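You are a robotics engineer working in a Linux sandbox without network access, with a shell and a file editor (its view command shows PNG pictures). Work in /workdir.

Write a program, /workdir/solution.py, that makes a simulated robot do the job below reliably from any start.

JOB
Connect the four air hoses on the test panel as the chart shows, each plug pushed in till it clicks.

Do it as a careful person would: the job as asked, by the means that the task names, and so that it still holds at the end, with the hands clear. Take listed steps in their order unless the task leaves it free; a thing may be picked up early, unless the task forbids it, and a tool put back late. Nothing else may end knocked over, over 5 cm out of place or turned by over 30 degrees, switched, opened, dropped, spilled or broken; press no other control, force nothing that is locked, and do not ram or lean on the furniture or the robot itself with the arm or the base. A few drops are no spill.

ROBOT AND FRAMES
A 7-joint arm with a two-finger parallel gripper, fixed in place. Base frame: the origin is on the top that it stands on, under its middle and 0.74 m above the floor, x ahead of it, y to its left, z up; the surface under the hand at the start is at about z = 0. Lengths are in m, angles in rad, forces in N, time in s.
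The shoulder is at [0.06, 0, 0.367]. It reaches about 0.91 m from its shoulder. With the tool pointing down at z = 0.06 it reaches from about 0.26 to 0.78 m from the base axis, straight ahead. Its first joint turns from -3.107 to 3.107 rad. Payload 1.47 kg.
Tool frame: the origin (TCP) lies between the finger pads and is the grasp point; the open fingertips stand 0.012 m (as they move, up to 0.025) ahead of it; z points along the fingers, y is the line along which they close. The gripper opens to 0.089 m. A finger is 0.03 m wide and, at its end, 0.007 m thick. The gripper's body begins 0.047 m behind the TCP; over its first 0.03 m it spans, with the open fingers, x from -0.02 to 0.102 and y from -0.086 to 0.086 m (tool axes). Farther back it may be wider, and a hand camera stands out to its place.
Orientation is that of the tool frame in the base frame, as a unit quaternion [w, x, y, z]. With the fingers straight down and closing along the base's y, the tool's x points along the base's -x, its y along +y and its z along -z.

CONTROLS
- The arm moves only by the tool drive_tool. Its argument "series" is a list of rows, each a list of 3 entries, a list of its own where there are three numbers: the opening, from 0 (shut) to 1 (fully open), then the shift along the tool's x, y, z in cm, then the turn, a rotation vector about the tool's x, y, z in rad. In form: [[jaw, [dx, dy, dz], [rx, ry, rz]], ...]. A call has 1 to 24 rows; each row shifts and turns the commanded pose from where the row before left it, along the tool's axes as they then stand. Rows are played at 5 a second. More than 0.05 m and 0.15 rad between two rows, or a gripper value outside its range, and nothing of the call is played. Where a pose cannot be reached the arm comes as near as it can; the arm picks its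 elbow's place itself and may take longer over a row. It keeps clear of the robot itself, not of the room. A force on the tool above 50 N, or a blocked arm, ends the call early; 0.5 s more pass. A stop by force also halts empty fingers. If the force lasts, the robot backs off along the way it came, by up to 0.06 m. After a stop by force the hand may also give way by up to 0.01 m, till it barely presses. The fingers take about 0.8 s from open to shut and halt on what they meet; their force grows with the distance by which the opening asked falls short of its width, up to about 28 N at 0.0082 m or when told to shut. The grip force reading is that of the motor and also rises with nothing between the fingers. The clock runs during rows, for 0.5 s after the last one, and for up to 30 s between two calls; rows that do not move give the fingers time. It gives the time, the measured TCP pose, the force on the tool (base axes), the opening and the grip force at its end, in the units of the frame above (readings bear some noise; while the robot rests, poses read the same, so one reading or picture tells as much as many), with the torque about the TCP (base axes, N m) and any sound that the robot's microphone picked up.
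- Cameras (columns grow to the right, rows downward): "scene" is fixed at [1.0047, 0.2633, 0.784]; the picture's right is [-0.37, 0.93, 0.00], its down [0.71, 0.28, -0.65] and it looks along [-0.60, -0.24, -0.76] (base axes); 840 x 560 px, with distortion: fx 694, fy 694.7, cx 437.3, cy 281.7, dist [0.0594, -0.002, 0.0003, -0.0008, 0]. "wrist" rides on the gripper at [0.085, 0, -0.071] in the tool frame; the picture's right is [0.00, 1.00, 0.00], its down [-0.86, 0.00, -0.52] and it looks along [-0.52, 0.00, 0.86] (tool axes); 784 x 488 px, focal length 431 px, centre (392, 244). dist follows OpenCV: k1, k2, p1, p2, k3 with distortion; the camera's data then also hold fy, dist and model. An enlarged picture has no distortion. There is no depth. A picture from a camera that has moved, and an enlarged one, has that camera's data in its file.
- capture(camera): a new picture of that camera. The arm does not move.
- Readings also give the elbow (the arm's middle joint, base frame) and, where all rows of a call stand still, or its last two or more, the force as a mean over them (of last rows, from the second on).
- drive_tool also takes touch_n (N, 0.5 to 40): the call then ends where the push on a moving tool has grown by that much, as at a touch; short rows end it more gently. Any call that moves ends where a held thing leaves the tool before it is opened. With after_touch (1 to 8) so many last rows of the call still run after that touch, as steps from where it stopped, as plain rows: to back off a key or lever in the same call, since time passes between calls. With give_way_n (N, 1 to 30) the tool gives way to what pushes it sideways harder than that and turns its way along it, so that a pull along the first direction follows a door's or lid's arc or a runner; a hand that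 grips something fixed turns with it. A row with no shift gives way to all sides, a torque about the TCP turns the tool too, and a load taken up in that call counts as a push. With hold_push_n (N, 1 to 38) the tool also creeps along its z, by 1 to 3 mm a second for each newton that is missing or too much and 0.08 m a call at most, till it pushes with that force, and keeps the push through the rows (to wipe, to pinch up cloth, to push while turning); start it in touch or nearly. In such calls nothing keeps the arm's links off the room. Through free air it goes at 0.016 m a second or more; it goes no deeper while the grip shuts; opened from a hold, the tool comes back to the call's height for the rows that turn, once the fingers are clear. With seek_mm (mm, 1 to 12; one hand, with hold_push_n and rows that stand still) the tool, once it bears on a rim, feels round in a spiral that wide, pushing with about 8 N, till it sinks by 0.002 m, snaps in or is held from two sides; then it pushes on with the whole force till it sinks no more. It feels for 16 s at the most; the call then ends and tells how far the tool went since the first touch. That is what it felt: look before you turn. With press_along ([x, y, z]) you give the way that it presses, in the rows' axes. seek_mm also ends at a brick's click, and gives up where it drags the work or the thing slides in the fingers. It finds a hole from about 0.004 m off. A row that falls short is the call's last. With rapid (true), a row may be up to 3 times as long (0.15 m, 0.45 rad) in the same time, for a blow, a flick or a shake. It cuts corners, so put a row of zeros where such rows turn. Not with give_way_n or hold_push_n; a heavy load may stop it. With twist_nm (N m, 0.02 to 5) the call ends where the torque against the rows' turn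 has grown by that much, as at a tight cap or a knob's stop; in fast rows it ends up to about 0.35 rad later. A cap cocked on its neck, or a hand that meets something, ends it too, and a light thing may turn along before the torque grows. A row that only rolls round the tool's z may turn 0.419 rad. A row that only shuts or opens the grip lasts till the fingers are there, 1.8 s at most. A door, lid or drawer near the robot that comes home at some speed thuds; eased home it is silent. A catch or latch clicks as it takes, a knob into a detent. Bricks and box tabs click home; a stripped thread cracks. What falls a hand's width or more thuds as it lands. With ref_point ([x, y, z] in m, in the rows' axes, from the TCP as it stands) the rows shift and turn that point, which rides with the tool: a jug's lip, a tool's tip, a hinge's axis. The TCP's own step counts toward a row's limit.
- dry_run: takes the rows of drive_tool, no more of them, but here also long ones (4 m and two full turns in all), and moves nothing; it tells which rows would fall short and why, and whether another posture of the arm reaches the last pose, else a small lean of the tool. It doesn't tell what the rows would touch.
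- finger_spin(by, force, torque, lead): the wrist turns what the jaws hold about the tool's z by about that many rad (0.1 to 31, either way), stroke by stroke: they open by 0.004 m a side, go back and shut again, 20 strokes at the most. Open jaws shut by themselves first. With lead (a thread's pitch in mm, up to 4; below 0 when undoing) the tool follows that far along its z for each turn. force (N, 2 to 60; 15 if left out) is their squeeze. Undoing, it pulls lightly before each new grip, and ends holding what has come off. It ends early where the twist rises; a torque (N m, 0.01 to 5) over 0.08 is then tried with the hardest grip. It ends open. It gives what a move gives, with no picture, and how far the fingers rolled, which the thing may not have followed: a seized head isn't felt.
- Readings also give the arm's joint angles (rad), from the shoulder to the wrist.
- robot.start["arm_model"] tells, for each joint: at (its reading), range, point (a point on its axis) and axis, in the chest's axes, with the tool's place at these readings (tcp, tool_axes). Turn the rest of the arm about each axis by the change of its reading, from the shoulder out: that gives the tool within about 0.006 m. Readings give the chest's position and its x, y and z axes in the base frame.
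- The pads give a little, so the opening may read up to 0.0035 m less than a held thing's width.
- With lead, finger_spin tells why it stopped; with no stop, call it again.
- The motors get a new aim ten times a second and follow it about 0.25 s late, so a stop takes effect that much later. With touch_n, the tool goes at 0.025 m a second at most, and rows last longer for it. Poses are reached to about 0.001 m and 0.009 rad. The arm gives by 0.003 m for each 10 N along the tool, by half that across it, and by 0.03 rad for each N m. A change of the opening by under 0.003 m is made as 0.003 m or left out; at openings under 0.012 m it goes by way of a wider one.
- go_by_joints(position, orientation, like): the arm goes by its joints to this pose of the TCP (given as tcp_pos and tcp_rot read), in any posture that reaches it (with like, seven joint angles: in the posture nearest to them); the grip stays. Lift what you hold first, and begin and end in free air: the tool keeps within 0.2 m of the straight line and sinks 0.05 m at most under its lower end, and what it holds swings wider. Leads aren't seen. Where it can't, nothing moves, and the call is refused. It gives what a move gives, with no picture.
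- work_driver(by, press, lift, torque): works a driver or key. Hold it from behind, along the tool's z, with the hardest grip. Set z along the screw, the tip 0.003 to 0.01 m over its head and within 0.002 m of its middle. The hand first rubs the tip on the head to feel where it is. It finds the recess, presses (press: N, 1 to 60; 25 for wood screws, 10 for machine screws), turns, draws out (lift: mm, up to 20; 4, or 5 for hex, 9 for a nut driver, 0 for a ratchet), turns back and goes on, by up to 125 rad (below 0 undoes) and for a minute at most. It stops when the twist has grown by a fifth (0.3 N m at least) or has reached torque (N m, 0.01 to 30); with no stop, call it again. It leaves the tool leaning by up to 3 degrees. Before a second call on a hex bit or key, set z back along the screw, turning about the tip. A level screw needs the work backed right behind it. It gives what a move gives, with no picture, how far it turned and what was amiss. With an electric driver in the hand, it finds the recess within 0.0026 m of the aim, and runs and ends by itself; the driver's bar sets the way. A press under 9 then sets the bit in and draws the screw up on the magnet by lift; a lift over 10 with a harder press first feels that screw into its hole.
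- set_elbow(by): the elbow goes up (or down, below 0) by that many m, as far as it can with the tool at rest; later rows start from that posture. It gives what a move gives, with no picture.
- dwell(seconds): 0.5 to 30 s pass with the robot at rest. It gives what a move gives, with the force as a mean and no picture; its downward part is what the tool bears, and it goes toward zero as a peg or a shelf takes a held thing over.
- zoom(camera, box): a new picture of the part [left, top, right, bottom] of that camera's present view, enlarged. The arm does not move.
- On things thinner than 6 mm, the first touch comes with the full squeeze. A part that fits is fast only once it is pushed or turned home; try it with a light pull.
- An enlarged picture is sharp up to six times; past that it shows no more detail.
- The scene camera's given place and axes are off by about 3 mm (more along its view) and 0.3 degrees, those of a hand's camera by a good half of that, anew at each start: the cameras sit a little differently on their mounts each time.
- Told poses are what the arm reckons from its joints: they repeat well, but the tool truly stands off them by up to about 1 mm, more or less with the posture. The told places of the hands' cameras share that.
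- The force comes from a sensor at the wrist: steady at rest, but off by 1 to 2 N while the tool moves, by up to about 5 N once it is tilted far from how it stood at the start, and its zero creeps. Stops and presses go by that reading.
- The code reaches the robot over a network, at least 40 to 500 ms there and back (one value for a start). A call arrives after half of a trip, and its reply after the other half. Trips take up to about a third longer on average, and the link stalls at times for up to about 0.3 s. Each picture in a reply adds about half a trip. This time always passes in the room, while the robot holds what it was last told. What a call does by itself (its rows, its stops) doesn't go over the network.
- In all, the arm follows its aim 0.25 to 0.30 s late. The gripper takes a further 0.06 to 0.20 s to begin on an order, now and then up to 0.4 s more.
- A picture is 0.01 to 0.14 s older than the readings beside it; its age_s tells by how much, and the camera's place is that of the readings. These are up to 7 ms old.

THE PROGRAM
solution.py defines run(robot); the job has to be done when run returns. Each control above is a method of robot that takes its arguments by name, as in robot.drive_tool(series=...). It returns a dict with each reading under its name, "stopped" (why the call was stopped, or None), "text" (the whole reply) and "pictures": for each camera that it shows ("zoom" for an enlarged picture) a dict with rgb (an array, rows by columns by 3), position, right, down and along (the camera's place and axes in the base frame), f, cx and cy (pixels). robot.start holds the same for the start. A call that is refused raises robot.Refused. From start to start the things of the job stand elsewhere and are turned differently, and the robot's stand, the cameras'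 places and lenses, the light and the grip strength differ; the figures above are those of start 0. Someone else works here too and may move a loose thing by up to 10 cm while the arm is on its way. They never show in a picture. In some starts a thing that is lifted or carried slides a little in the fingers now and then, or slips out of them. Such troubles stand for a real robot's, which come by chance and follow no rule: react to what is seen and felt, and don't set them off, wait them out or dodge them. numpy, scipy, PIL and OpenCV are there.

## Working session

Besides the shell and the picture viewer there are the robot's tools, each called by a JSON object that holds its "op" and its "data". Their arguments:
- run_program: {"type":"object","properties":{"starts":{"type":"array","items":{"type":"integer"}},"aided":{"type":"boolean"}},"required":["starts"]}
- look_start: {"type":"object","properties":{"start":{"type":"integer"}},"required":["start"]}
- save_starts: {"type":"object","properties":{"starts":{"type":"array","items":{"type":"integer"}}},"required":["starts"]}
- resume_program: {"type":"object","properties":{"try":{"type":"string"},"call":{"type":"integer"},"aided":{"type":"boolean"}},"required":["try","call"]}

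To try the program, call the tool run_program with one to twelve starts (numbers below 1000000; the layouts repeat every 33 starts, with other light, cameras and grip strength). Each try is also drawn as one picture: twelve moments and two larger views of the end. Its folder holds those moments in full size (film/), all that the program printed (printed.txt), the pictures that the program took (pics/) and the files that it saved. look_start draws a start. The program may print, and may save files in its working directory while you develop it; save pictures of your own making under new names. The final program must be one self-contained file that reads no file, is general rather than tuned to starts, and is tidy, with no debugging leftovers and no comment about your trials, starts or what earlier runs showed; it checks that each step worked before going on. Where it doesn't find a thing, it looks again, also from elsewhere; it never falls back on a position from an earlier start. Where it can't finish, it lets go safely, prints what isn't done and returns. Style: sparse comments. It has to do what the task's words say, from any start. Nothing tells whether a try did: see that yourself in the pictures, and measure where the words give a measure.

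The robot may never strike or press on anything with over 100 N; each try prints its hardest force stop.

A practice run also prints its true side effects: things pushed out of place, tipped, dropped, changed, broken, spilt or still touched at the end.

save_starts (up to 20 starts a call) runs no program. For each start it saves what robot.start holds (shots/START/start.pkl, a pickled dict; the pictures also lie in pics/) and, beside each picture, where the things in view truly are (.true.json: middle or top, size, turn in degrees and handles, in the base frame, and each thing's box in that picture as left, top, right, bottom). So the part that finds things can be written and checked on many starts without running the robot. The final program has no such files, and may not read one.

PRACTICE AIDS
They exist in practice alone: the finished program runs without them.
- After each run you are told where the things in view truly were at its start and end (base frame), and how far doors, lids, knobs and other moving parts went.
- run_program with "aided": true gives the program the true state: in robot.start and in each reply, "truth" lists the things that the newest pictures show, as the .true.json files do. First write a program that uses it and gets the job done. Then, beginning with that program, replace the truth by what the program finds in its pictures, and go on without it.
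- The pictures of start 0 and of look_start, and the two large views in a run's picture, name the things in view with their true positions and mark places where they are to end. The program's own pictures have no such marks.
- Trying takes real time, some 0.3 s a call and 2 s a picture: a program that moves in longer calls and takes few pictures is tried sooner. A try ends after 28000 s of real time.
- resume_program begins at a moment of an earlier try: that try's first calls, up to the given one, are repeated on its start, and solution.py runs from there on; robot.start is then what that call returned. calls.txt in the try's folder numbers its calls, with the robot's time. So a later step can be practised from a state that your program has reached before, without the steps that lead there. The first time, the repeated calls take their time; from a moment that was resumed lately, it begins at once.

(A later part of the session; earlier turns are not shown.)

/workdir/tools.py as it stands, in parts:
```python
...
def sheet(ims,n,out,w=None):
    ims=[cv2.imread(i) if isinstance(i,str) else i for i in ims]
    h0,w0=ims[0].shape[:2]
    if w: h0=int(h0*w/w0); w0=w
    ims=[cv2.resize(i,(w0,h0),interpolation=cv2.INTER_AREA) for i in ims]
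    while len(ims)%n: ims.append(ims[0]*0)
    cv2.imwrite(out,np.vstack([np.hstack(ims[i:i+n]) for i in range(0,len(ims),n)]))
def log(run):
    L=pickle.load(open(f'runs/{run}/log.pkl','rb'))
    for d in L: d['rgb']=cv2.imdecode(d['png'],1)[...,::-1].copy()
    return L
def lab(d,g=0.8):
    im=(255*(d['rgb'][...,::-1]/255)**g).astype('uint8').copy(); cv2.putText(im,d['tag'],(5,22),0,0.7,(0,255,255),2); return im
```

```bash
cd /workdir; cat src/p3.py; cat src/spy.py; cat build.py; cat lib.py
```

```text
def box_distance(x, y, z, boxes):
    x0, x1, y0, y1, top = np.array(boxes).T
    x, y, z = x[..., None], y[..., None], z[..., None]
    outside = np.stack([np.maximum(x0 - x, x - x1), np.maximum(y0 - y, y - y1), z - top])
    return (np.linalg.norm(np.maximum(outside, 0), axis=0) + np.minimum(outside.max(0), 0)).min(-1)


def camera_pose(target, direction, distance, down):
    """The tool pose that puts the target in the middle of the wrist picture."""
    axes = frame(direction, down)
    rot = np.column_stack([-axes[:, 1], axes[:, 0], axes[:, 2]]) @ CAMERA_AXES
    rot = Rotation.from_matrix(rot).as_matrix()
    return target - distance * axes[:, 2] - rot @ CAMERA, rot


class Grasp:
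    """One way to take a plug: the hand's lean and side, and where along the plug it closes."""

    def __init__(self, plug, side, lean, at, dip, gap):
        self.side, self.lean, self.at, self.gap = side, lean, at, gap
        self.rot = hand_frame(plug.nose, side, lean)
        corner = np.array([-FINGER_HALF * np.clip(3 * np.cos(lean), -1, 1), 0, FINGER_TIP])
        self.pos = plug.at(at) - dip * side - self.rot @ corner
        self.held = plug.in_tool(self.pos, self.rot)
        self.way_in = [(self.pos + offset, self.rot) for offset in (0.11 * UP, 0.02 * (side + UP / 4), 0 * UP)]
        self.lifted = (self.pos + 0.10 * UP - 0.025 * plug.nose * (1, 1, 0), self.rot)

    def pinches(self, balls):
        """How deep the given balls reach into the space that the fingers sweep."""
        if not len(balls):
            return 0.0
        x, y, z = ((balls[:, :3] - self.pos) @ self.rot).T
        out = np.stack([np.abs(x) - FINGER_HALF, np.abs(y) - self.gap / 2 - np.where(z < 0.005, 0.014, 0.008),
                        z - FINGER_TIP])
        distance = np.linalg.norm(np.maximum(out, 0), axis=0) + np.minimum(out.max(0), 0)
        return max(0.0, (balls[:, 3] - distance).max())


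class Job:
    def __init__(self, robot):
        self.arm = Arm(robot)
        self.kin = self.arm.kin
        self.panel = None
        self.chart = {}
        self.seated = set()
        self.overview = None
        self.offsets = []

    # Getting about

    def clearance(self, poses, gap, floor=0.0):
        """The least room between the hand and the fixed things, over a row of poses."""
        balls = hand_balls(gap)
        points = np.array([pos + balls[:, :3] @ rot.T for pos, rot in poses])
        room = np.minimum(box_distance(*points.transpose(2, 0, 1), [STAND_BOX]), points[..., 2] - floor)
        if self.panel:
            plugs = [(PORTS[n] - PLUG_R, PORTS[n] + PLUG_R, -PLUG_R, PLUG_R, PORT_Z + TIP) for n in self.seated]
            along, front, _ = self.panel.local(points).transpose(2, 0, 1)
            room = np.minimum(room, box_distance(along, front, points[..., 2], [*PANEL_BOXES, *plugs]))
        return (room - balls[:, 3]).min()

    def swing_is_clear(self, start, end):
        pos, rot, joints, _ = self.kin.forward(np.linspace(start, end, 14)[1:-1])
        if self.panel:
            arm = np.concatenate([joints[:, 3], (joints[:, 3] + joints[:, 4]) / 2, joints[:, 4]])
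            along, front, _ = self.panel.local(arm).T
            if box_distance(along, front, arm[:, 2], PANEL_BOXES).min() < 0.07:
                return False
        return self.clearance(list(zip(pos, rot)), FULL_GAP) > 0.04

    def travel(self, pos, rot, joints=None):
        """Takes the empty hand to a pose high over the table."""
        arm = self.arm
        if joints is None:
            options = self.kin.postures(pos, rot)
            if not len(options):
                return False
            joints = options[np.argmin(self.kin.strain(options) + 0.03 * ((options - arm.joints) ** 2).sum(1))]
        if not self.swing_is_clear(arm.joints, joints):
            print('      swing not clear')  #D
            halfway = (arm.joints + joints) / 2
            halfway[[1, 2, 3]] = 0.1, 0.0, 1.4
            high_pos, high_rot, _, _ = self.kin.forward(halfway[None])
            arm.by_joints(high_pos[0], high_rot[0], halfway)
        return arm.by_joints(pos, rot, joints)

    def look_from(self, pos, rot):
        """A wide picture from this pose or, if it is out of reach, from nearer the robot."""
        for share in (1, 0.92, 0.84, 0.75):
            if self.travel(pos * (share, share, 1), rot):
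                break
        if self.arm.jaw < 1:
            self.arm.open_to(FULL_GAP)
        return self.arm.look()

    def rise(self, height=0.2):
        arm = self.arm
        if arm.pos[2] < height:
            arm.go((np.append(arm.pos[:2] * 0.97, height), arm.aim[1]))

    # Finding things

    def search_panel(self):
        self.rise(0.38)
        views = []
        for x, y in ((0.52, 0.09), (0.52, 0.25), (0.52, -0.06), (0.35, 0.1), (0.68, 0.1), (0.45, -0.25), (0.45, 0.4)):
            self.arm.robot.tag = 'panel'  #D
            views.append(self.look_from(np.array([x, y, 0.38]), frame(-UP, (0, 1, 0))))
            self.arm.mount = self.arm.mount + mount_error(views) * (len(views) == 1)
            self.panel = find_panel(views[-1])
            if self.panel:
                break
        else:
            raise Trouble("the panel was not found")
        panel = self.panel
        views.append(self.look_from(*camera_pose(panel.centre, -UP - 0.5 * panel.front, 0.33, -panel.front)))
        self.arm.mount = mount_error(views)
        self.panel = find_panel(self.arm.look()) or panel
        print('mount', np.round(1e3 * self.arm.mount, 1), 'panel', self.panel.centre, self.panel.along)  #D

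    def search_chart(self):
        panel = self.panel
        for along, distance in ((0, 0.44), (0.12, 0.36), (-0.12, 0.36), (0, 0.55), (0.25, 0.45), (-0.25, 0.45)):
            self.arm.robot.tag = 'chart'  #D
            target = panel.centre + along * panel.along - 0.24 * panel.front + 0.15 * UP
            view = self.look_from(*camera_pose(target, -panel.front - 0.55 * UP, distance, UP))
            self.chart = read_chart(view) or read_chart(self.arm.look_closely(target - 0.03 * UP, 0.36))
            if self.chart:
                self.arm.cast = colour_cast(view)
                print('chart', self.chart)  #D
                return
        raise Trouble("the chart could not be read")

    def overviews(self):
        panel = self.panel
        for along, front in ((0, 0.24), (-0.2, 0.22), (0.17, 0.24), (0, 0.38), (0, 0.06), (-0.3, 0.08), (0.25, 0.06)):
            pos = panel.centre + along * panel.along + front * panel.front + 0.39 * UP
            self.overview = self.look_from(pos, frame(-UP, panel.front))
            yield self.overview

    def loose_plugs(self, view, colour):
        """The plugs of a colour in a picture, without those in the panel and what only looks like one."""
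        panel = self.panel
        axes = np.array([panel.along, panel.front, UP])
        taken = [(panel.port(n) + 0.02 * UP, 0.014) for n in self.seated if self.chart[n] == colour]
        taken += [(panel.centre + coil @ axes, 0.017) for coil in np.array(COILS) if colour == "blue"]
        return [p for p in spot_plugs(view, colour)
                if panel.local(p.middle)[1] > -0.125 and 0.1 < p.middle[0] and np.linalg.norm(p.middle) < 1.0
                and all(np.linalg.norm(np.cross(unit(p.middle - view.origin), spot - view.origin)) > radius
                        for spot, radius in taken)]

    def search_plugs(self, colour, ruled_out):
        wanted = sum(c == colour and n not in self.seated for n, c in self.chart.items())
        plugs = []
        for number, view in enumerate(self.overviews()):
            tint = view.tint(colour)
            for plug in sorted(self.loose_plugs(view, colour), key=lambda p: -hose_behind(view, tint, p)):
                if all(np.linalg.norm(plug.middle - other.middle) > 0.02 for other in plugs + ruled_out):
                    plugs.append(plug)
            if len(plugs) >= wanted or plugs and number >= 2:
                return plugs[:wanted]
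        raise Trouble(f"no loose {colour} plug was found")

    def inspect(self, rough, colour, port):
        """Two close looks from above; gives the plug's exact place and the things round it."""
        arm = self.arm
        grasp = Grasp(rough, UP, LEAN, HOLD_AT, DIP, FULL_GAP)
        above, rot = grasp.way_in[0]
        plan = self.plan_carry(grasp, port)
        if plan is None:
            rot = frame(-UP, -rough.middle)
            above = rough.middle + 0.14 * UP
        aside = 0.06 * rot[:, 1] * (1 if rot[:, 1] @ self.panel.front > 0 else -1)
        while self.clearance([(above, rot), (above + aside, rot)], FULL_GAP) < 0.015 and above[2] < 0.3:
            above = above + 0.02 * UP
        high = (above + aside + 0.08 * UP, rot)
        joints = None if plan is None else self.kin.follow(plan[1][None], between(grasp.lifted, high, 3))[0][0]
        if not self.travel(*high, joints):
            return None, None
        views = []
        self.arm.robot.tag = 'look ' + colour + port  #D
        for pos in (above + aside, above):
            arm.go((pos, rot), (pos, rot))
            views.append(arm.look_closely(rough.middle, 0.11))
        plug = fit_plug(views, colour, rough)
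        if plug is None:
            return None, None
        if abs(plug.nose[2]) < 0.08:
            nose = unit(plug.nose * (1, 1, 0))
            plug = Plug(plug.middle - GRIP_LEN / 2 * nose, nose)
        return plug, clutter(views[-1], plug)

    # Taking a plug

    def standing(self, held, side):
        """Tool axes that stand a held plug upright, the hand on the given side of the port."""
        return hand_frame(-UP, side, np.arctan2(held.nose[0], held.nose[2]))

    def plan_carry(self, grasp, port):
        """Chooses the hand's side at the port and a posture for the pick that leads there."""
        best = None
        tip = grasp.held.at(TIP)
        for angle in np.radians((0, 12, 24, 36, -12)):
            side = turn(angle * UP) @ self.panel.front
            rot = self.standing(grasp.held, side)
            seat = self.panel.port(port) - rot @ tip
            at_port = self.kin.postures(seat, rot)[:10]
            if not len(at_port):
                continue
            near = (seat + 0.055 * UP + 0.05 * side, rot)
            joints, way = self.kin.follow(at_port, [near] + between(near, grasp.lifted, 12))
            _, down = self.kin.follow(joints, between(grasp.lifted, grasp.way_in[-1], 2))
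            cost = np.maximum(way, down) + self.kin.strain(at_port) + 5 * angle ** 2
            if best is None or cost.min() < best[2]:
                best = (side, joints[cost.argmin()], cost.min())
            if best[2] < 0.6:
                break
        return best if best and best[2] < 30 else None

    def grasps(self, plug, balls):
        """Ways to take the plug, the best first; each with whether it serves to plug it in."""
        flat = abs(plug.nose[2]) < 0.2
        floor = np.clip(min(plug.back[2], plug.at(TIP - 0.008)[2]) - PLUG_R, -0.004, BOARD_Z) - 0.002
        top = frame(plug.nose, UP + 0.01 * self.panel.front)[:, 0]
        rolls = np.radians((0,) if flat and plug.middle[2] < 0.022 else range(-180, 180, 15))
        direct = product((42, 36, 48), (HOLD_AT, HOLD_AT - 0.003), (DIP,))
        other = [*product((42, 65, 90, 115, 138), (0.004, 0.011, 0.018, 0.026), (DIP,)),
                 *product((90,), (-0.008, 0.004, 0.011, 0.018, 0.034), (0.0025,)), (90, -0.027, DIP)]
        ways = [(True, *w) for w in direct] + [(False, *w) for w in other]
        options = []
        for (serves, lean, at, dip), roll, gap in product(ways, rolls, (0.027, 0.02)):
            grasp = Grasp(plug, turn(roll * plug.nose) @ top, np.radians(lean), at, dip, gap)
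            if grasp.rot[2, 2] > -0.45:
                continue
            room = self.clearance(between(*grasp.way_in[:2], 3) + between(*grasp.way_in[1:], 2), gap, floor)
            if room < 0:
                continue
            liking = abs(lean - 42) / 20 + 100 * abs(at - HOLD_AT) if serves else 3 + 40 * abs(at - 0.011)
            cost = liking + 0.5 * abs(roll) + 40 * (0.027 - gap) + 2000 * grasp.pinches(balls)
            options.append((cost + 300 * max(0, 0.003 - room), serves, grasp))
        print('      options', [(round(c, 1), s, round(np.degrees(g.lean)), g.at, g.gap) for c, s, g in sorted(options, key=lambda o: o[0])[:3]], len(balls))  #D
        return [(grasp, serves) for _, serves, grasp in sorted(options, key=lambda option: option[0])]

    def take(self, grasp, joints):
        """Lowers the fingers round the plug till they touch and shuts them; tells if they hold something."""
        arm = self.arm
        above, near, _ = grasp.way_in
        if np.abs(joints - arm.joints).max() > 0.9:
            self.rise(0.22)
            high = (above[0] + 0.08 * UP, grasp.rot)
            if not self.travel(*high, self.kin.follow(joints[None], between(grasp.lifted, high, 3))[0][0]):
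                return False
        arm.jaw = grasp.gap / FULL_GAP
        if not arm.go(above, near):
            return False
        touched = not arm.drive([(grasp.pos - 0.003 * grasp.side, grasp.rot)], touch_n=3)
        short = (arm.pos - grasp.pos) @ grasp.side
        print('      touch', touched, round(1e3 * short, 1), np.round(1e3 * (arm.pos - grasp.pos) @ grasp.rot[:, 1], 1), end=' ')  #D
        if short > 0.003:
            return False
        arm.drive([(grasp.pos + (short + 0.001 if touched else 0) * grasp.side, grasp.rot)])
        arm.open_to(0)
        print('gap', arm.gap)  #D
        return 0.0015 < arm.gap < 0.018

    def see_in_hand(self, colour, held):
        arm = self.arm
        if not 0.011 < arm.gap < 0.018:
            return None
        guess = held.in_base(arm.pos, arm.rot)
        view = arm.look_closely(guess.middle, 0.05)
        plug = see_held(view, colour, guess)
        arm.robot.report_held(colour, plug, held)  #D
        return plug and plug.in_tool(arm.pos, arm.rot)

    def let_go(self, way=UP):
        arm = self.arm
        arm.open_to(max(0.024, arm.gap + 0.008))
        arm.go((arm.aim[0] + 0.05 * way, arm.aim[1]))
        self.rise()

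    def free_spot(self, colour, plug):
        """A bare place in front of the panel where the hose lets the plug lie."""
        panel, view = self.panel, self.overview
        along, front = np.meshgrid(np.arange(-0.36, 0.37, 0.015), np.arange(0.09, 0.225, 0.015))
        spots = (panel.centre + along[..., None] * panel.along + front[..., None] * panel.front).reshape(-1, 3)
        spots[:, 2] = 0.012
        round_it = spots[:, None] + level_grid(np.zeros(3), 0.033, 0.033, 0.003).reshape(-1, 3)
        busy = sum(np.ptp(view.sample(image, round_it), axis=1) for image in (view.rg, view.bg))
        reach = np.linalg.norm(spots, axis=1)
        cost = (np.minimum(busy, 1) + 2 * np.linalg.norm(spots - plug.middle, axis=1)
                + 10 * (np.clip(reach - 0.76, 0, 1) + np.clip(0.34 - reach, 0, 1)) + ~view.shows(spots))
        anchors = [panel.port(n) for n in self.seated if self.chart[n] == colour]
< truncated 20 characters >rs:
            return spots[cost.argmin()], unit((plug.nose + 0.01 * panel.along) * (1, 1, 0))
        spot = spots[np.argmin(cost + 8 * np.abs(np.linalg.norm(spots - anchors[0], axis=1) - 0.31))]
        return spot, unit((spot - anchors[0]) * (1, 1, 0))

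    def put_down(self, colour, held):
        """Lays what the hand holds flat on a free spot, to be taken afresh."""
        arm = self.arm
        plug = held.in_base(arm.pos, arm.rot)
        spot, nose = self.free_spot(colour, plug)
        start = (np.append(arm.pos[:2], max(arm.pos[2], 0.13)), arm.aim[1])
        best = None
        for swing in np.radians((0, 30, -30, 60, -60, 100, -100)):
            rot = hand_frame(turn(swing * UP) @ nose, UP, np.arctan2(held.nose[0], held.nose[2]))
            low = (spot - rot @ held.middle + 0.025 * UP, rot)
            high = (low[0] + 0.08 * UP, rot)
            cost = self.kin.follow(arm.joints[None], [start] + between(start, high, 10) + [low])[1][0] + swing ** 2
            cost += np.linalg.norm(rotvec(arm.rot.T @ rot)) + 100 * (self.clearance([low, high], 0.024) < 0.01)
            if best is None or cost < best[0]:
                best = (cost, high, low)
        print('      put down', spot, nose, round(best[0], 1))  #D
        if arm.go(start, *best[1:]):
            if not arm.shift(-0.04 * UP, touch_n=3):
                arm.shift(0.001 * UP)
        self.let_go()

    def pick(self, port, rough, tried):
        """Takes the plug up for its port; or moves it to where that can be done and gives None."""
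        arm, colour = self.arm, self.chart[port]
        plug, balls = self.inspect(rough, colour, port)
        if plug is None:
            raise LookupError
        arm.robot.report_plug(colour, plug)  #D
        for grasp, serves in self.grasps(plug, balls)[:40]:
            if any(np.linalg.norm(grasp.pos - old.pos) < 0.006 and abs(grasp.lean - old.lean) < 0.2
                   and grasp.gap >= old.gap for old in tried):
                continue
            plan = self.plan_carry(grasp, port) if serves else None
            postures = [plan[1]] if plan else [] if serves else self.kin.postures(*grasp.lifted)
            if len(postures):
                break
        else:
            tried.clear()
            raise Trouble(f"the {colour} plug lies out of reach")
        tried.append(grasp)
        if not self.take(grasp, postures[0]):
            self.let_go(grasp.side)
            raise Trouble(f"the {colour} plug was missed")
        if not serves:
            arm.go((arm.aim[0] + 0.02 * grasp.side, grasp.rot))
            self.put_down(colour, grasp.held)
            return None
        arm.robot.tag = 'held ' + colour + port  #D
        held = self.see_in_hand(colour, grasp.held)
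        if held is None or np.linalg.norm(held.back - grasp.held.back) > 0.0045:
            self.let_go(grasp.side)
            raise Trouble(f"the {colour} plug was not taken properly")
        tried.clear()
        return grasp, held, plan[0]

    # Plugging in

    def press(self, limit, zero):
        """Pushes down in short steps, giving way sideways, till the force is reached or it clicks."""
        arm = self.arm
        for _ in range(16):
            load = arm.force - zero
            if "snap" in arm.heard or load[2] > limit:
                break
            if not arm.shift(0.00025 * load * (1, 1, 0) - min(0.004, 0.0005 * (limit + 2 - load[2])) * UP):
                break
            if arm.gap < 0.011:
                raise Trouble("the plug slipped out at the port")

    def ease(self, zero):
        arm = self.arm
        for _ in range(6):
            load = arm.force - zero
            if np.linalg.norm(load) < 3:
                break
            arm.shift(load * (0.00025, 0.00025, 0.0004))

    def find_hole(self, held, target, rot, side):
        """Sets the nose on the port, and round it if need be, till it sinks in under a light push."""
        arm = self.arm
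        seat = target - rot @ held.at(TIP)
        across = np.cross(UP, side)
        for a, b in ((0, 0), (1, 0), (-1, 0), (0, 1), (0, -1), (2, 0), (-2, 0), (1, 1), (-1, -1), (1, -1), (-1, 1)):
            goal = seat + 0.0027 * (a * side + b * across) + 0.004 * UP
            arm.drive([(goal, rot)])
            if np.linalg.norm((goal - arm.pos)[:2]) > 0.0006:
                arm.shift((goal - arm.pos) * (1, 1, 0))
            zero = arm.force
            arm.shift(-0.014 * UP, touch_n=3)
            d0 = seat[2] - arm.pos[2]  #D
            self.press(10, zero)
            print('      try', a, b, 'touch %.1f depth %.1f' % (1e3 * d0, 1e3 * (seat[2] - arm.pos[2])), np.round(arm.force - zero, 1), np.round(zero, 1))  #D
            if "snap" in arm.heard or seat[2] - arm.pos[2] > 0.0021:
                return zero
            self.ease(zero)
            arm.drive([(np.append(arm.pos[:2], goal[2]), rot)])
        return None

    def push_home(self, port, zero):
        """Pushes the plug that stands in the port till it clicks, with a new grip higher up if need be."""
        arm = self.arm
        for regrip in (0, 0.004, 0.003):
            if regrip:
                print('      regrip')  #D
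                arm.open_to(0.021)
                arm.shift(regrip * UP)
                arm.open_to(0)
                if arm.gap < 0.011:
                    return False
            self.press(33, zero)
            print('      pressed', np.round(arm.force - zero, 1), repr(arm.heard))  #D
            self.ease(zero)
            if "snap" in arm.heard:
                return "pop" not in arm.heard.split("snap")[-1]
        return False

    def withdraw(self, side):
        arm = self.arm
        arm.open_to(0.023)
        pos, rot = arm.aim
        inward = -0.02 * unit(pos * (1, 1, 0))
        arm.go((pos + 0.03 * side + 0.03 * UP, rot), (pos + 0.09 * side + 0.07 * UP + inward, rot),
               (pos + 0.13 * side + 0.15 * UP + 2 * inward, rot))

    def plug_in(self, port, grasp, held, side):
        arm, colour = self.arm, self.chart[port]
        rot, target = self.standing(held, side), self.panel.port(port)

        def over(height):
            return target + height * UP - rot @ held.at(TIP)

        near = (over(0.055) + 0.05 * side, rot)
        lifted = grasp.lifted
        while self.clearance(between(lifted, near, 10)[:-1], arm.gap) < 0.025 and lifted[0][2] < 0.2:
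            lifted = (lifted[0] + 0.02 * UP, lifted[1])
        arm.robot.tag = 'carry ' + colour + port  #D
        arrived = arm.go((arm.aim[0] + 0.02 * grasp.side, grasp.rot), lifted, near, (over(0.045), rot))
        found = None
        for height in (0.045, 0.014):
            arm.robot.tag = 'port ' + colour + port  #D
            arrived = arrived and arm.gap > 0.011 and arm.go((over(height), rot))
            if arrived:
                seen = locate_port(arm.look_closely(target, 0.035), target)
                found = target = seen if seen is not None else target
                print(None if seen is None else np.round(1e3 * (self.panel.local(seen) - (PORTS[port], 0, 0)), 1))  #D
        now = self.see_in_hand(colour, held) if arrived else None
        if now is None or found is None:
            self.give_back(colour, held)
            raise Trouble(f"the {colour} plug did not get to port {port}")
        turned = np.column_stack([side, np.cross(UP, side), UP])
        bias = np.sum(self.offsets, 0) / (len(self.offsets) + 1) * np.array([1, 1, 0])
        arm.heard = arm.heard.replace("snap", "")
        zero = self.find_hole(now, target + turned @ bias, rot, side)
        if zero is None or not self.push_home(port, zero):
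            arm.go((arm.pos + 0.04 * UP, rot))
            self.give_back(colour, now)
            raise Trouble(f"the {colour} plug did not click into port {port}")
        self.offsets.append(np.clip((arm.pos + rot @ now.at(TIP) - target) @ turned, -0.003, 0.003))
        print('   SEATED', colour, port, 'offset', np.round(1e3 * (arm.pos + rot @ now.at(TIP) - target) @ turned, 1), 'az', round(np.degrees(np.arccos(min(1, side @ self.panel.front)))), 't', arm.robot.last['time_s'])  #D
        self.seated.add(port)
        self.withdraw(side)

    def give_back(self, colour, held):
        if self.arm.gap > 0.0015:
            self.put_down(colour, held)
        else:
            self.let_go()

    # The whole job

    def partner(self, port):
        return next(n for n, c in self.chart.items() if c == self.chart[port] and n != port)

    def order(self):
        """Short hoses first; the long ones sag in front of the ports, so they are closed last."""
        pairs = sorted({tuple(sorted((n, self.partner(n)), key=lambda p: abs(PORTS[p]))) for n in PORTS},
                       key=lambda pair: abs(PORTS[pair[0]] - PORTS[pair[1]]))
        short, long = pairs[:2], pairs[2:]
        return [n for pair in short for n in pair] + [pair[0] for pair in long] + [pair[1] for pair in long], short

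    def connect(self, port, either_end):
        """Puts one plug of the port's hose in, with new tries from a fresh look when a step fails."""
        colour, ruled_out, tried = self.chart[port], [], []
        for _ in range(10):
            self.arm.robot.tag = 'over ' + colour + port  #D
            try:
                plugs = self.search_plugs(colour, ruled_out)
            except Trouble:
                if not ruled_out:
                    return
                ruled_out.clear()
                continue
            ends = sorted((port, self.partner(port)), key=PORTS.get)
            plugs.sort(key=lambda p: self.panel.local(p.middle)[0])
            if either_end and len(plugs) == 2:
                # Begin at the port from which the other plug is drawn along, not pushed away.
                port = ends[np.argmax([np.linalg.norm(self.panel.port(n) - p.middle)
                                       for n, p in zip(ends, plugs[::-1])])]
            rough = plugs[0 if port == ends[0] else -1]
            print('==', colour, port, rough.middle, np.round(self.panel.local(rough.middle), 3), rough.nose, len(plugs))  #D
            try:
                taken = self.pick(port, rough, tried)
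                if taken:
                    self.plug_in(port, *taken)
                    return
            except LookupError:
                print('   TROUBLE not at its place')  #D
                ruled_out.append(rough)
            except Trouble as trouble:
                print(f"Trying again: {trouble}.")
            self.rise()

    def check(self):
        """Looks whether each plug still stands in its port."""
        panel = self.panel
        missing = set(self.seated)
        for along, slope in ((0, 1.0), (0.1, 0.6), (-0.1, 0.6)):
            self.arm.robot.tag = 'check'  #D
            target = panel.centre + along * panel.along
            view = self.look_from(*camera_pose(target, -panel.front - slope * UP, 0.36, UP))
            for n in sorted(missing):
                face = panel.port(n) + PLUG_R * panel.front + np.linspace(0.01, 0.03, 9)[:, None, None] * UP
                face = face + np.linspace(-0.004, 0.004, 5)[:, None] * panel.along
                share = np.mean(view.sample(view.tint(self.chart[n]), face) > 0.35)
                print(n, round(share, 2), end='; ')  #D
                if share > 0.55:
                    missing.discard(n)
            if not missing:
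                break
        self.seated -= missing

    def run(self):
        self.search_panel()
        self.search_chart()
        order, short = self.order()
        for _ in range(3):
            for port in order:
                if any(port in pair and not self.seated & set(pair) for pair in short):
                    self.connect(port, either_end=True)
                if port not in self.seated:
                    self.connect(port, either_end=False)
            self.check()
            if len(self.seated) == len(PORTS):
                break


def run(robot):
    robot = Spy(robot)  #D
    job = Job(robot)
    try:
        job.run()
    except Trouble as trouble:
        print(f"Stopped: {trouble}.")
    finally:  #D
        robot.finish()  #D
    left = [n for n in PORTS if n not in job.seated]
    print("Not connected: port " + ", ".join(left) + "." if left else "All four hoses are connected.")


import pickle
np.set_printoptions(precision=3, suppress=True, linewidth=200)
class Spy:
    def __init__(s,r):
        s.r=r; s.start=r.start; s.Refused=r.Refused; s.log=[]; s.tag=''; s.last=r.start; s.truth=r.start.get('truth'); s.n=0
    def __getattr__(s,n):
        f=getattr(s.r,n)
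        def g(**k):
            o=f(**k); s.n+=1
            if 'tcp_pos' in o: s.last=o
            if o.get('pictures'):
                s.truth=o.get('truth')
                for c,p in o['pictures'].items():
                    d={a:b for a,b in p.items() if a!='rgb'}; d['png']=cv2.imencode('.png',p['rgb'][...,::-1])[1]
                    d.update(tag=s.tag,cam=c,truth=o.get('truth'),pos=s.last['tcp_pos'],rot=s.last['tcp_rot'],t=s.last['time_s'],gap=s.last['finger_gap'],n=s.n); s.log.append(d)
            if o['stopped'] and 'as was asked' not in o['stopped']: print('   STOP',s.n,s.tag,n,o['stopped'][:110])
            if 'heard' in o and o['heard']!='snap': print('   HEARD',s.n,o['heard'],s.tag)
            return o
        return g
    def near(s,colour,p):
        T=[t for t in s.truth or [] if t['name']==colour+' hose plug']
        return min(T,key=lambda t:np.linalg.norm(t['centre']-p.at(.02))) if T else None
    def report_plug(s,colour,p):
        t=s.near(colour,p)
        print('      call',s.n,'plug',p.middle,p.nose,'' if t is None else ('err',np.round(1e3*(p.at(.02)-t['centre'])@frame(p.nose,UP+[1e-3,0,0]),1),t['tilt']))
    def report_held(s,colour,p,held):
        w,x,y,z=s.last['tcp_rot']; R=Rotation.from_quat([x,y,z,w]).as_matrix(); pos=np.array(s.last['tcp_pos'])
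        if p is None: print('      held None'); return
        t=s.near(colour,p); F=frame(held.nose,[1,0,0])
        print('      call',s.n,'held moved',np.round(1e3*(p.in_tool(pos,R).back-held.back)@F,1),round(1e3*p.width,1),'' if t is None else ('err',np.round(1e3*(p.at(.02)-t['centre'])@R@F,1),t['tilt']))
    def finish(s):
        pickle.dump(s.log,open('log.pkl','wb'))
import sys,re
src=''.join(open(f'/workdir/src/{n}.py').read() for n in ('p1','p2','p3'))
if 'final' in sys.argv:
    out=[]
    for l in src.split('\n'):
        if l.endswith('#D'): continue
        if '  #R ' in l: l=re.match(' *',l).group()+l.split('  #R ')[1]
        out.append(l)
    src=re.sub(r'\n\n\n+(    def)',r'\n\n\1','\n'.join(out))
else:
    src+=open('/workdir/src/spy.py').read()
    for a in sys.argv[1:]: src+='\n'+open(f'/workdir/src/{a}.py').read()
open('/workdir/solution.py','w').write(src); compile(src,'s','exec'); print(len(src.split('\n')),'lines')
from tools import *
import time
exec(open('src/p1.py').read()+open('src/p2.py').read())
```

```bash
cd /workdir; cat runs/011_start0/printed.txt | head -150; ls runs/011_start4 runs/011_start4/film; cat tools.py; sed -n 1,60p runs/011_start4/calls.txt | cut -c1-200
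```

```text
mount [-2.5 -1.2 -1.7] panel [ 0.429 -0.102  0.042] [-0.997 -0.083  0.   ]
chart {'1': 'blue', '2': 'red', '3': 'yellow', '4': 'green', 'A': 'red', 'B': 'blue', 'C': 'green', 'D': 'yellow'}
== red 2 [0.695 0.002 0.012] [-0.273  0.082 -0.03 ] [ 0.991 -0.131  0.   ] 2
      call 20 plug [0.69  0.004 0.017] [ 1.    -0.001 -0.   ] ('err', array([1.1, 0.5, 0.8]), 90)
      options [(np.float64(0.0), True, 42, 0.006, 0.027), (np.float64(0.3), True, 42, 0.006, 0.02), (np.float64(0.3), True, 42, 0.003, 0.027)] 429
      touch True -1.4 0.3 gap 0.0136
      call 25 held moved [-1.2  1.   0.5] 14.6 ('err', array([-0.6,  1.7,  1.2]), 90)
        ring 61 1.02 [0.4 2.9 2. ]
        ring 61 0.7 [0.3 3.  1.4]
      call 32 held moved [-1.3 -1.2 -0.7] 14.0 ('err', array([-3.6, -0.4, -0.8]), 7)
      try 0 0 touch 1.2 depth 1.7 [-3.2  0.6 12.3] [-0.3  0.  -0.1]
      try 1 0 touch 1.3 depth 1.8 [-2.2  0.2 10.2] [ 0.   0.1 -0.2]
      try -1 0 touch 1.3 depth 1.4 [-3.9  1.1 10.7] [-0.3  0.3  0.1]
      try 0 1 touch 1.3 depth 1.7 [-3.3  1.4 11.3] [-0.1  0.  -0.4]
      try 0 -1 touch 1.4 depth 1.8 [-2.9  1.  11.3] [-0.5  0.3 -0.3]
      try 2 0 touch 1.4 depth 1.9 [-3.2  1.2 10.8] [-0.4  0.1 -0.1]
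      try -2 0 touch 2.4 depth 5.6 [-2.3 -0.6 11.7] [-0.8  0.2 -0.3]
      pressed [-1.8  0.4 15.5] 'snap'
   SEATED red 2 offset [ -5.4  -0.3 -10.8] az 0 t 91.7
== red A [ 0.365 -0.093  0.012] [ 0.064  0.015 -0.03 ] [ 0.707 -0.707  0.   ] 1
   TROUBLE not at its place
      short [ 0.01  -0.002 -0.047] [-0.004  0.001  0.002] [-0.45   0.653  0.775  3.007  1.035 -1.396  0.084] [-0.2  0.5  0.1]
== red A [0.242 0.002 0.012] [ 0.178  0.119 -0.03 ] [-0.924  0.383  0.   ] 1
      call 101 plug [0.243 0.004 0.017] [-0.885  0.466 -0.   ] ('err', array([ 0.6, -0.5, -0.1]), 90)
      options [(np.float64(0.0), True, 42, 0.006, 0.027), (np.float64(0.3), True, 42, 0.006, 0.02), (np.float64(0.3), True, 42, 0.003, 0.027)] 431
      touch True -1.1 0.4 gap 0.0136
      call 106 held moved [-0.8  0.   0. ] 11.0 ('err', array([-0.6,  0.1,  1.1]), 90)
        ring 61 1.02 [0.4 2.7 1.8]
        ring 61 0.69 [0.5 2.6 1.3]
      call 112 held moved [-1.   0.5 -0.7] 13.8 ('err', array([-1.5, -0.2, -0.3]), 1)
      try 0 0 touch 2.5 depth 6.2 [-1.9  0.8 11.9] [-0.3  0.1 -0.2]
      pressed [-1.  -0.7 10.4] 'snap'
   SEATED red A offset [ -2.   -0.8 -11.1] az 0 t 141.2
== green C [0.249 0.039 0.012] [ 0.168  0.155 -0.03 ] [-0.991 -0.131  0.   ] 2
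      call 131 plug [0.251 0.041 0.017] [-1.    -0.019 -0.   ] ('err', array([ 0.5,  0.1, -0.1]), 90)
      options [(np.float64(0.0), True, 42, 0.006, 0.027), (np.float64(0.3), True, 42, 0.006, 0.02), (np.float64(0.3), True, 42, 0.003, 0.027)] 447
      touch True -1.4 -0.1 gap 0.0136
      call 136 held moved [-0.7  0.4  0.1] 13.7 ('err', array([-0.6,  0.1,  0.5]), 90)
        ring 61 0.99 [0.  2.7 1.9]
        ring 61 0.67 [-0.1  2.6  1.4]
      call 143 held moved [-1.1 -0.6 -1.1] 13.8 ('err', array([-1.4,  0.4, -0.1]), 1)
      try 0 0 touch 2.3 depth 6.0 [-1.7  0.1 10.1] [-0.5  0.4 -0.2]
      pressed [-0.8  0.5  9.1] 'snap'
   SEATED green C offset [ -1.9  -0.4 -10.5] az 12 t 179.1
== green 4 [0.614 0.019 0.012] [-0.194  0.105 -0.03 ] [0.793 0.609 0.   ] 1
      call 161 plug [0.611 0.021 0.017] [ 0.861  0.508 -0.   ] ('err', array([1. , 0.9, 0.2]), 90)
      options [(np.float64(0.0), True, 42, 0.006, 0.027), (np.float64(0.3), True, 42, 0.006, 0.02), (np.float64(0.3), True, 42, 0.003, 0.027)] 0
      touch True -1.6 0.3 gap 0.0136
      call 166 held moved [-0.4 -0.   0.7] 13.5 ('err', array([-0.5,  0.7,  0.6]), 90)
        ring 61 1.02 [0.4 2.7 2.2]
        ring 61 0.7 [0.4 2.9 1.5]
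      call 172 held moved [-1.1 -0.  -0.8] 13.9 ('err', array([-1.9,  0. , -0.2]), 1)
      try 0 0 touch 2.5 depth 6.4 [-1.9 -0.5 11.4] [ 0.4  0.4 -0.1]
      pressed [-2.  -0.6 17. ] 'snap'
   SEATED green 4 offset [ -2.4  -0.6 -11.4] az 0 t 217.4
== blue B [0.25  0.08  0.012] [ 0.164  0.197 -0.03 ] [-0.991 -0.131  0.   ] 2
      call 193 plug [0.251 0.082 0.016] [-1.    -0.017 -0.   ] ('err', array([-0.2, -0.1,  0.4]), 90)
      options [(np.float64(0.0), True, 42, 0.006, 0.027), (np.float64(0.3), True, 42, 0.006, 0.02), (np.float64(0.3), True, 42, 0.003, 0.027)] 419
      touch True -0.8 -0.3 gap 0.0136
      call 198 held moved [-1.   0.1  0.1] 13.7 ('err', array([-0.9,  0.2,  0. ]), 90)
        ring 61 0.99 [0.4 3.2 2. ]
        ring 61 0.68 [0.2 2.7 1.4]
      call 205 held moved [-0.8 -0.3 -1.3] 13.8 ('err', array([-1.9,  0.3, -0.1]), 0)
      try 0 0 touch 2.8 depth 6.4 [-0.9  0.8 11. ] [-0.6  0.1 -0.4]
      pressed [ 0.1 -1.3  9. ] 'snap'
   SEATED blue B offset [ -2.2  -0.1 -10.3] az 0 t 253.3
== yellow 3 [0.694 0.126 0.012] [-0.283  0.205 -0.03 ] [0.991 0.131 0.   ] 2
      call 223 plug [0.689 0.128 0.016] [ 1. -0. -0.] ('err', array([-0.3,  0.3,  0.7]), 90)
      options [(np.float64(0.0), True, 42, 0.006, 0.027), (np.float64(0.3), True, 42, 0.006, 0.02), (np.float64(0.3), True, 42, 0.003, 0.027)] 14
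      touch True -0.1 0.4 gap 0.0136
      call 228 held moved [-1.2  1.   0.1] 14.7 ('err', array([-0.5,  1.8,  0.8]), 90)
        ring 61 1.02 [0.5 2.6 2.2]
        ring 61 0.7 [0.7 3.2 1.4]
      call 235 held moved [-0.7 -1.6 -0.2] 14.1 ('err', array([-2.2,  0.2, -0. ]), 2)
      try 0 0 touch 2.4 depth 6.3 [-1.4 -0.5 11.3] [-0.3  0.4 -0.4]
      pressed [-2.8 -0.1 18. ] 'snap'
   SEATED yellow 3 offset [ -3.   -0.7 -11.2] az 0 t 293.9
== blue 1 [ 0.971 -0.104  0.012] [-0.54  -0.046 -0.03 ] [ 0.866 -0.5    0.   ] 1
   TROUBLE not at its place
== blue 1 [0.654 0.066 0.012] [-0.238  0.149 -0.03 ] [0.866 0.5   0.   ] 1
      call 259 plug [0.651 0.068 0.017] [ 0.826  0.564 -0.   ] ('err', array([0.7, 1. , 0.9]), 90)
      options [(np.float64(0.0), True, 42, 0.006, 0.027), (np.float64(0.3), True, 42, 0.006, 0.02), (np.float64(0.3), True, 42, 0.003, 0.027)] 0
      touch True -1.1 -0.3 gap 0.0136
      call 264 held moved [-1.  -0.2  1.4] 13.4 ('err', array([-0.7,  1. ,  0.5]), 90)
        ring 61 1.02 [0.3 2.9 2.1]
        ring 61 0.72 [0.3 2.8 1.5]
      call 270 held moved [-0.9  0.2 -0.9] 14.0 ('err', array([-2.4,  0.3, -0.4]), 1)
      try 0 0 touch 1.9 depth 4.6 [-2.7  0.9 10.5] [-0.3  0.1 -0.6]
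      pressed [-5.7  1.  20.2] 'snap'
   SEATED blue 1 offset [ -2.9  -0.4 -11.4] az 0 t 334.0
== yellow D [ 0.491 -0.175  0.012] [-0.056 -0.077 -0.03 ] [ 0.991 -0.131  0.   ] 1
   TROUBLE not at its place
      swing not clear
== yellow D [0.251 0.112 0.012] [ 0.16   0.228 -0.03 ] [-0.707  0.707  0.   ] 1
      call 299 plug [0.252 0.115 0.015] [-0.651  0.759 -0.   ] ('err', array([-1.2,  0.5, -0. ]), 90)
      options [(np.float64(0.0), True, 42, 0.006, 0.027), (np.float64(0.3), True, 42, 0.006, 0.02), (np.float64(0.3), True, 42, 0.003, 0.027)] 0
      touch True 0.5 0.6 gap 0.0136
      call 304 held moved [-0.8 -0.2  0.5] 14.1 ('err', array([-0.8,  0.2, -0.1]), 90)
        ring 61 0.99 [-0.1  2.6  2. ]
        ring 61 0.67 [0.1 2.7 1.3]
      call 310 held moved [-1.5 -0.1 -0.7] 13.9 ('err', array([-2.1,  0. , -0.1]), 0)
      try 0 0 touch 2.7 depth 6.6 [-0.8  0.4 12.6] [-0.3 -0.1  0. ]
      pressed [ 0.5 -1.5  9.3] 'snap'
   SEATED yellow D offset [ -3.1  -0.2 -10.7] az 12 t 383.9
1 1.0; 2 0.91; 3 0.96; 4 0.58; A 0.98; B 0.98; C 0.8; D 0.78; All four hoses are connected.
runs/011_start4:
calls.txt
film
film.png
log.pkl
pics
printed.txt
solution.py

runs/011_start4/film:
00_0s.png
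01_45s.png
02_67s.png
03_105s.png
04_137s.png
05_192s.png
06_241s.png
07_334s.png
08_415s.png
09_573s.png
10_670s.png
11_768s.png
import json,cv2,numpy as np,pickle
np.set_printoptions(precision=4, suppress=True, linewidth=160)
def load(path):
    c=json.load(open(path+'.json'))
    for k in ('position','right','down','along','dist'):
        if k in c: c[k]=np.array(c[k],float)
    c['rgb']=cv2.imread(path+'.png')[...,::-1].copy(); return c
def back(c,uv,z):
    uv=np.asarray(uv,float); d=c['along']+(uv[...,:1]-c['cx'])/c['f']*c['right']+(uv[...,1:]-c['cy'])/c['f']*c['down']
    return c['position']+d*((z-c['position'][2])/d[...,2:])
def truth(s):
    T=[]
    for cam in('scene','wrist'):
        for t in json.load(open(f'shots/{s}/pics/000_{cam}.true.json'))['things']:
            if not any(u['name']==t['name'] and u['centre']==t['centre'] for u in T): T.append(t)
    return T
def sheet(ims,n,out,w=None):
    ims=[cv2.imread(i) if isinstance(i,str) else i for i in ims]
    h0,w0=ims[0].shape[:2]
    if w: h0=int(h0*w/w0); w0=w
    ims=[cv2.resize(i,(w0,h0),interpolation=cv2.INTER_AREA) for i in ims]
    while len(ims)%n: ims.append(ims[0]*0)
    cv2.imwrite(out,np.vstack([np.hstack(ims[i:i+n]) for i in range(0,len(ims),n)]))
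def log(run):
    L=pickle.load(open(f'runs/{run}/log.pkl','rb'))
    for d in L: d['rgb']=cv2.imdecode(d['png'],1)[...,::-1].copy()
    return L
def lab(d,g=0.8):
    im=(255*(d['rgb'][...,::-1]/255)**g).astype('uint8').copy(); cv2.putText(im,d['tag'],(5,22),0,0.7,(0,255,255),2); return im
1 0.9 s drive_tool
2 6.0 s go_by_joints
3 6.9 s drive_tool
4 7.2 s capture
5 10.3 s go_by_joints
6 10.5 s capture
7 13.9 s go_by_joints
8 14.1 s capture
9 17.5 s go_by_joints
10 17.8 s capture
11 18.3 s capture
12 22.3 s go_by_joints
13 22.5 s capture
14 24.4 s go_by_joints
15 24.7 s capture
16 28.1 s go_by_joints
17 29.8 s drive_tool
18 30.1 s zoom
19 31.7 s drive_tool
20 31.9 s zoom
21 34.5 s drive_tool
22 36.7 s drive_tool
23 37.7 s drive_tool
24 39.1 s drive_tool
25 39.3 s zoom
26 45.1 s drive_tool
27 46.3 s drive_tool
28 47.3 s drive_tool
29 47.5 s zoom
30 49.5 s drive_tool
31 49.7 s zoom
32 50.3 s zoom
33 52.2 s drive_tool
34 53.2 s drive_tool
35 54.6 s drive_tool
36 55.6 s drive_tool
37 56.6 s drive_tool
38 57.5 s drive_tool
39 58.5 s drive_tool
40 59.5 s drive_tool
41 60.4 s drive_tool
42 61.5 s drive_tool
43 62.5 s drive_tool
44 63.4 s drive_tool
45 64.4 s drive_tool
46 65.3 s drive_tool
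47 66.3 s drive_tool
48 67.3 s drive_tool
49 68.2 s drive_tool
50 69.2 s drive_tool
51 70.2 s drive_tool
52 71.2 s drive_tool
53 72.1 s drive_tool
54 73.1 s drive_tool
55 74.0 s drive_tool
56 75.0 s drive_tool
57 76.0 s drive_tool
58 77.0 s drive_tool
59 78.3 s drive_tool
60 79.3 s drive_tool
```

View /workdir/runs/011_start4/film.png

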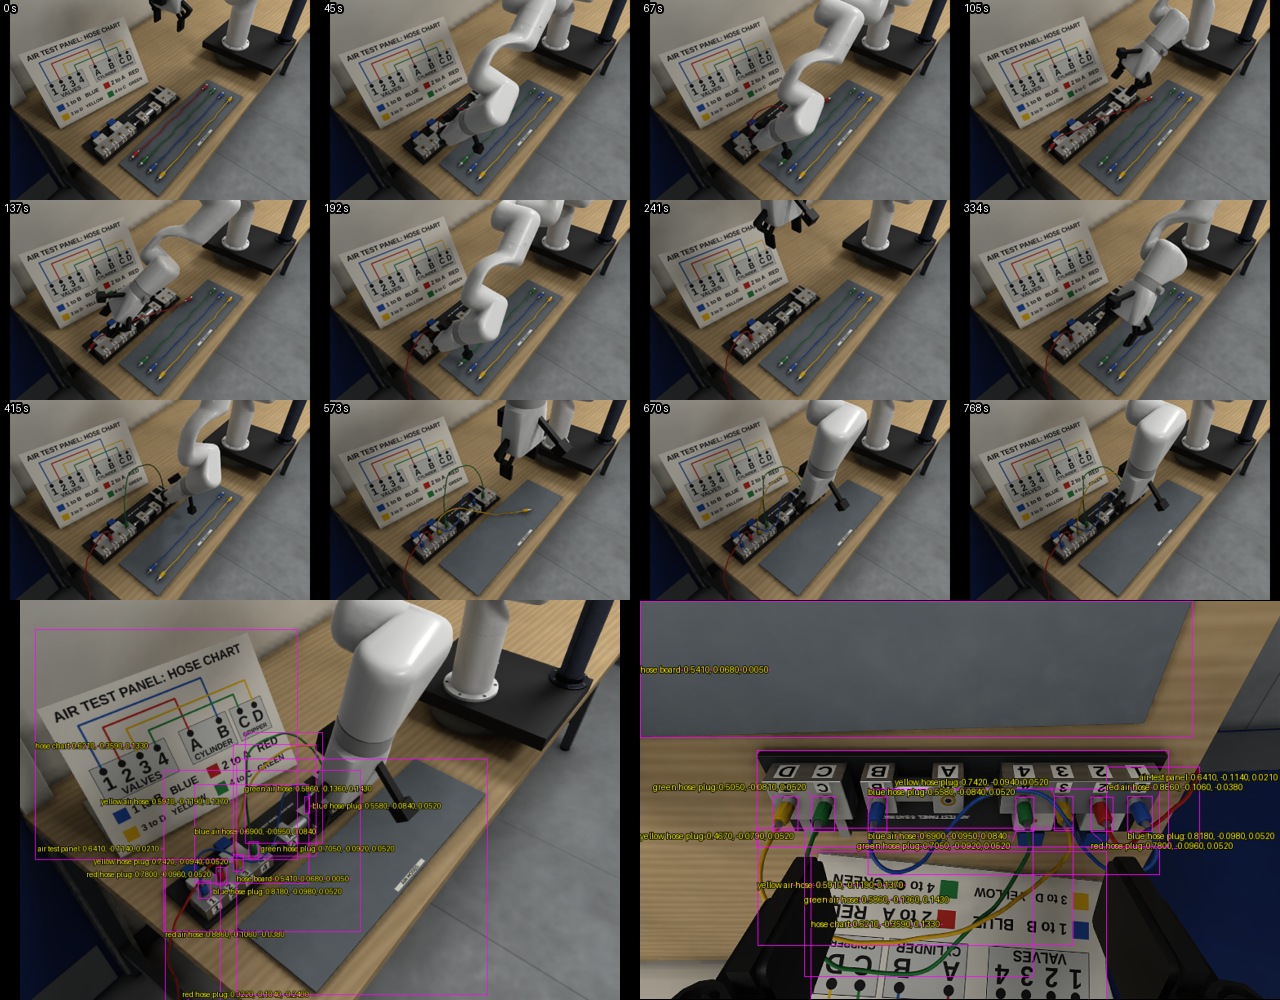

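```bash
cd /workdir; cat > t5.py <<'E'
from lib import *
L=log('011_start4')
for d in L[:60]:
    T=[(np.round(t['centre'],3).tolist(),t['tilt']) for t in d['truth'] or [] if t['name']=='red hose plug']
    print(d['n'],d['tag'],d['cam'],d['t'],T)
sel=[d for d in L if d['cam']=='wrist' and d['tag'].startswith('over')][:6]
sheet([lab(d) for d in sel],2,'tmp/a.png',784)
E
python t5.py
```

```text
4 panel wrist 6.9 [([0.767, -0.004, 0.016], 90), ([0.312, 0.006, 0.016], 90)]
6 panel wrist 10.3 [([0.767, -0.004, 0.016], 90), ([0.312, 0.006, 0.016], 90)]
8 panel wrist 13.9 [([0.767, -0.004, 0.016], 90), ([0.312, 0.006, 0.016], 90)]
10 panel wrist 17.5 [([0.767, -0.004, 0.016], 90), ([0.312, 0.006, 0.016], 90)]
11 panel wrist 17.5 [([0.767, -0.004, 0.016], 90), ([0.312, 0.006, 0.016], 90)]
13 chart wrist 22.3 [([0.767, -0.004, 0.016], 90), ([0.312, 0.006, 0.016], 90)]
15 over redA wrist 24.4 [([0.767, -0.004, 0.016], 90), ([0.312, 0.006, 0.016], 90)]
18 look red2 zoom 29.8 [([0.767, -0.004, 0.016], 90), ([0.312, 0.006, 0.016], 90)]
20 look red2 zoom 31.7 [([0.767, -0.004, 0.016], 90), ([0.312, 0.006, 0.016], 90)]
25 held red2 zoom 39.1 [([0.767, -0.003, 0.016], 90), ([0.312, 0.006, 0.016], 90)]
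29 port red2 zoom 47.3 [([0.78, -0.095, 0.107], 0), ([0.428, -0.009, 0.016], 90)]
31 port red2 zoom 49.5 [([0.781, -0.093, 0.08], 0), ([0.428, -0.009, 0.016], 90)]
32 port red2 zoom 49.5 [([0.781, -0.093, 0.08], 0), ([0.428, -0.009, 0.016], 90)]
68 over red2 wrist 89.1 [([0.841, -0.142, 0.022], 68), ([0.417, -0.006, 0.016], 90)]
71 look red2 zoom 94.2 [([0.841, -0.142, 0.022], 68), ([0.417, -0.006, 0.016], 90)]
73 look red2 zoom 96.0 [([0.841, -0.142, 0.022], 68), ([0.417, -0.006, 0.016], 90)]
76 over red2 wrist 100.7 [([0.841, -0.142, 0.022], 68), ([0.417, -0.006, 0.016], 90)]
79 look red2 zoom 106.2 [([0.841, -0.142, 0.022], 68), ([0.417, -0.006, 0.016], 90)]
81 look red2 zoom 108.0 [([0.841, -0.142, 0.022], 68), ([0.417, -0.006, 0.016], 90)]
84 over red2 wrist 113.2 [([0.841, -0.142, 0.022], 68), ([0.417, -0.006, 0.016], 90)]
87 look redA zoom 120.6 [([0.841, -0.142, 0.022], 68), ([0.417, -0.006, 0.016], 90)]
89 look redA zoom 122.3 [([0.841, -0.142, 0.022], 68), ([0.417, -0.006, 0.016], 90)]
92 over redA wrist 129.1 [([0.841, -0.142, 0.022], 68), ([0.417, -0.006, 0.016], 90)]
94 over red2 wrist 131.0 [([0.841, -0.142, 0.022], 68), ([0.417, -0.006, 0.016], 90)]
97 look red2 zoom 136.9 [([0.841, -0.142, 0.022], 68), ([0.417, -0.006, 0.016], 90)]
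99 look red2 zoom 138.7 [([0.841, -0.142, 0.022], 68), ([0.417, -0.006, 0.016], 90)]
102 over red2 wrist 143.9 [([0.841, -0.142, 0.022], 68), ([0.417, -0.006, 0.016], 90)]
104 over red2 wrist 145.8 [([0.841, -0.142, 0.022], 68), ([0.417, -0.006, 0.016], 90)]
106 over red2 wrist 149.0 [([0.841, -0.142, 0.022], 68), ([0.417, -0.006, 0.016], 90)]
109 look red2 zoom 154.9 [([0.841, -0.142, 0.022], 68), ([0.417, -0.006, 0.016], 90)]
111 look red2 zoom 156.7 [([0.841, -0.142, 0.022], 68), ([0.417, -0.006, 0.016], 90)]
116 held red2 zoom 164.6 [([0.841, -0.142, 0.022], 68), ([0.417, -0.006, 0.016], 90)]
119 port red2 zoom 171.7 [([0.909, -0.093, -0.202], 16), ([0.78, -0.097, 0.108], 1)]
121 port red2 zoom 173.3 [([0.913, -0.098, -0.224], 16), ([0.78, -0.094, 0.079], 1)]
122 port red2 zoom 173.3 [([0.909, -0.093, -0.224], 17), ([0.78, -0.094, 0.079], 1)]
163 over redA wrist 218.0 [([0.917, -0.101, -0.239], 16), ([0.78, -0.096, 0.052], 0)]
165 over redA wrist 219.9 [([0.917, -0.101, -0.239], 16), ([0.78, -0.096, 0.052], 0)]
167 over redA wrist 221.7 [([0.917, -0.101, -0.239], 16), ([0.78, -0.096, 0.052], 0)]
169 over redA wrist 224.2 [([0.917, -0.101, -0.239], 16), ([0.78, -0.096, 0.052], 0)]
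171 over redA wrist 226.6 [([0.917, -0.101, -0.239], 16), ([0.78, -0.096, 0.052], 0)]
173 over redA wrist 228.8 [([0.917, -0.101, -0.239], 16), ([0.78, -0.096, 0.052], 0)]
175 over redA wrist 231.3 [([0.917, -0.101, -0.239], 16), ([0.78, -0.096, 0.052], 0)]
177 over redA wrist 233.1 [([0.917, -0.101, -0.239], 16), ([0.78, -0.096, 0.052], 0)]
179 over redA wrist 235.5 [([0.917, -0.101, -0.239], 16), ([0.78, -0.096, 0.052], 0)]
181 over redA wrist 237.9 [([0.917, -0.101, -0.239], 16), ([0.78, -0.096, 0.052], 0)]
183 over redA wrist 240.8 [([0.917, -0.101, -0.239], 16), ([0.78, -0.096, 0.052], 0)]
184 over redA wrist 240.8 [([0.917, -0.101, -0.239], 16), ([0.78, -0.096, 0.052], 0)]
186 over redA wrist 244.7 [([0.917, -0.101, -0.239], 16), ([0.78, -0.096, 0.052], 0)]
188 over redA wrist 247.6 [([0.917, -0.101, -0.239], 16), ([0.78, -0.096, 0.052], 0)]
190 over redA wrist 249.3 [([0.917, -0.101, -0.239], 16), ([0.78, -0.096, 0.052], 0)]
192 over redA wrist 251.5 [([0.917, -0.101, -0.239], 16), ([0.78, -0.096, 0.052], 0)]
194 over redA wrist 253.3 [([0.917, -0.101, -0.239], 16), ([0.78, -0.096, 0.052], 0)]
196 over redA wrist 255.5 [([0.917, -0.101, -0.239], 16), ([0.78, -0.096, 0.052], 0)]
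198 over redA wrist 258.0 [([0.917, -0.101, -0.239], 16), ([0.78, -0.096, 0.052], 0)]
200 over redA wrist 260.9 [([0.917, -0.101, -0.239], 16), ([0.78, -0.096, 0.052], 0)]
201 over redA wrist 260.9 [([0.917, -0.101, -0.239], 16), ([0.78, -0.096, 0.052], 0)]
203 over redA wrist 264.8 [([0.917, -0.101, -0.239], 16), ([0.78, -0.096, 0.052], 0)]
205 over redA wrist 268.4 [([0.917, -0.101, -0.239], 16), ([0.78, -0.096, 0.052], 0)]
207 over redA wrist 270.3 [([0.917, -0.101, -0.239], 16), ([0.78, -0.096, 0.052], 0)]
209 over redA wrist 272.2 [([0.917, -0.101, -0.239], 16), ([0.78, -0.096, 0.052], 0)]
```

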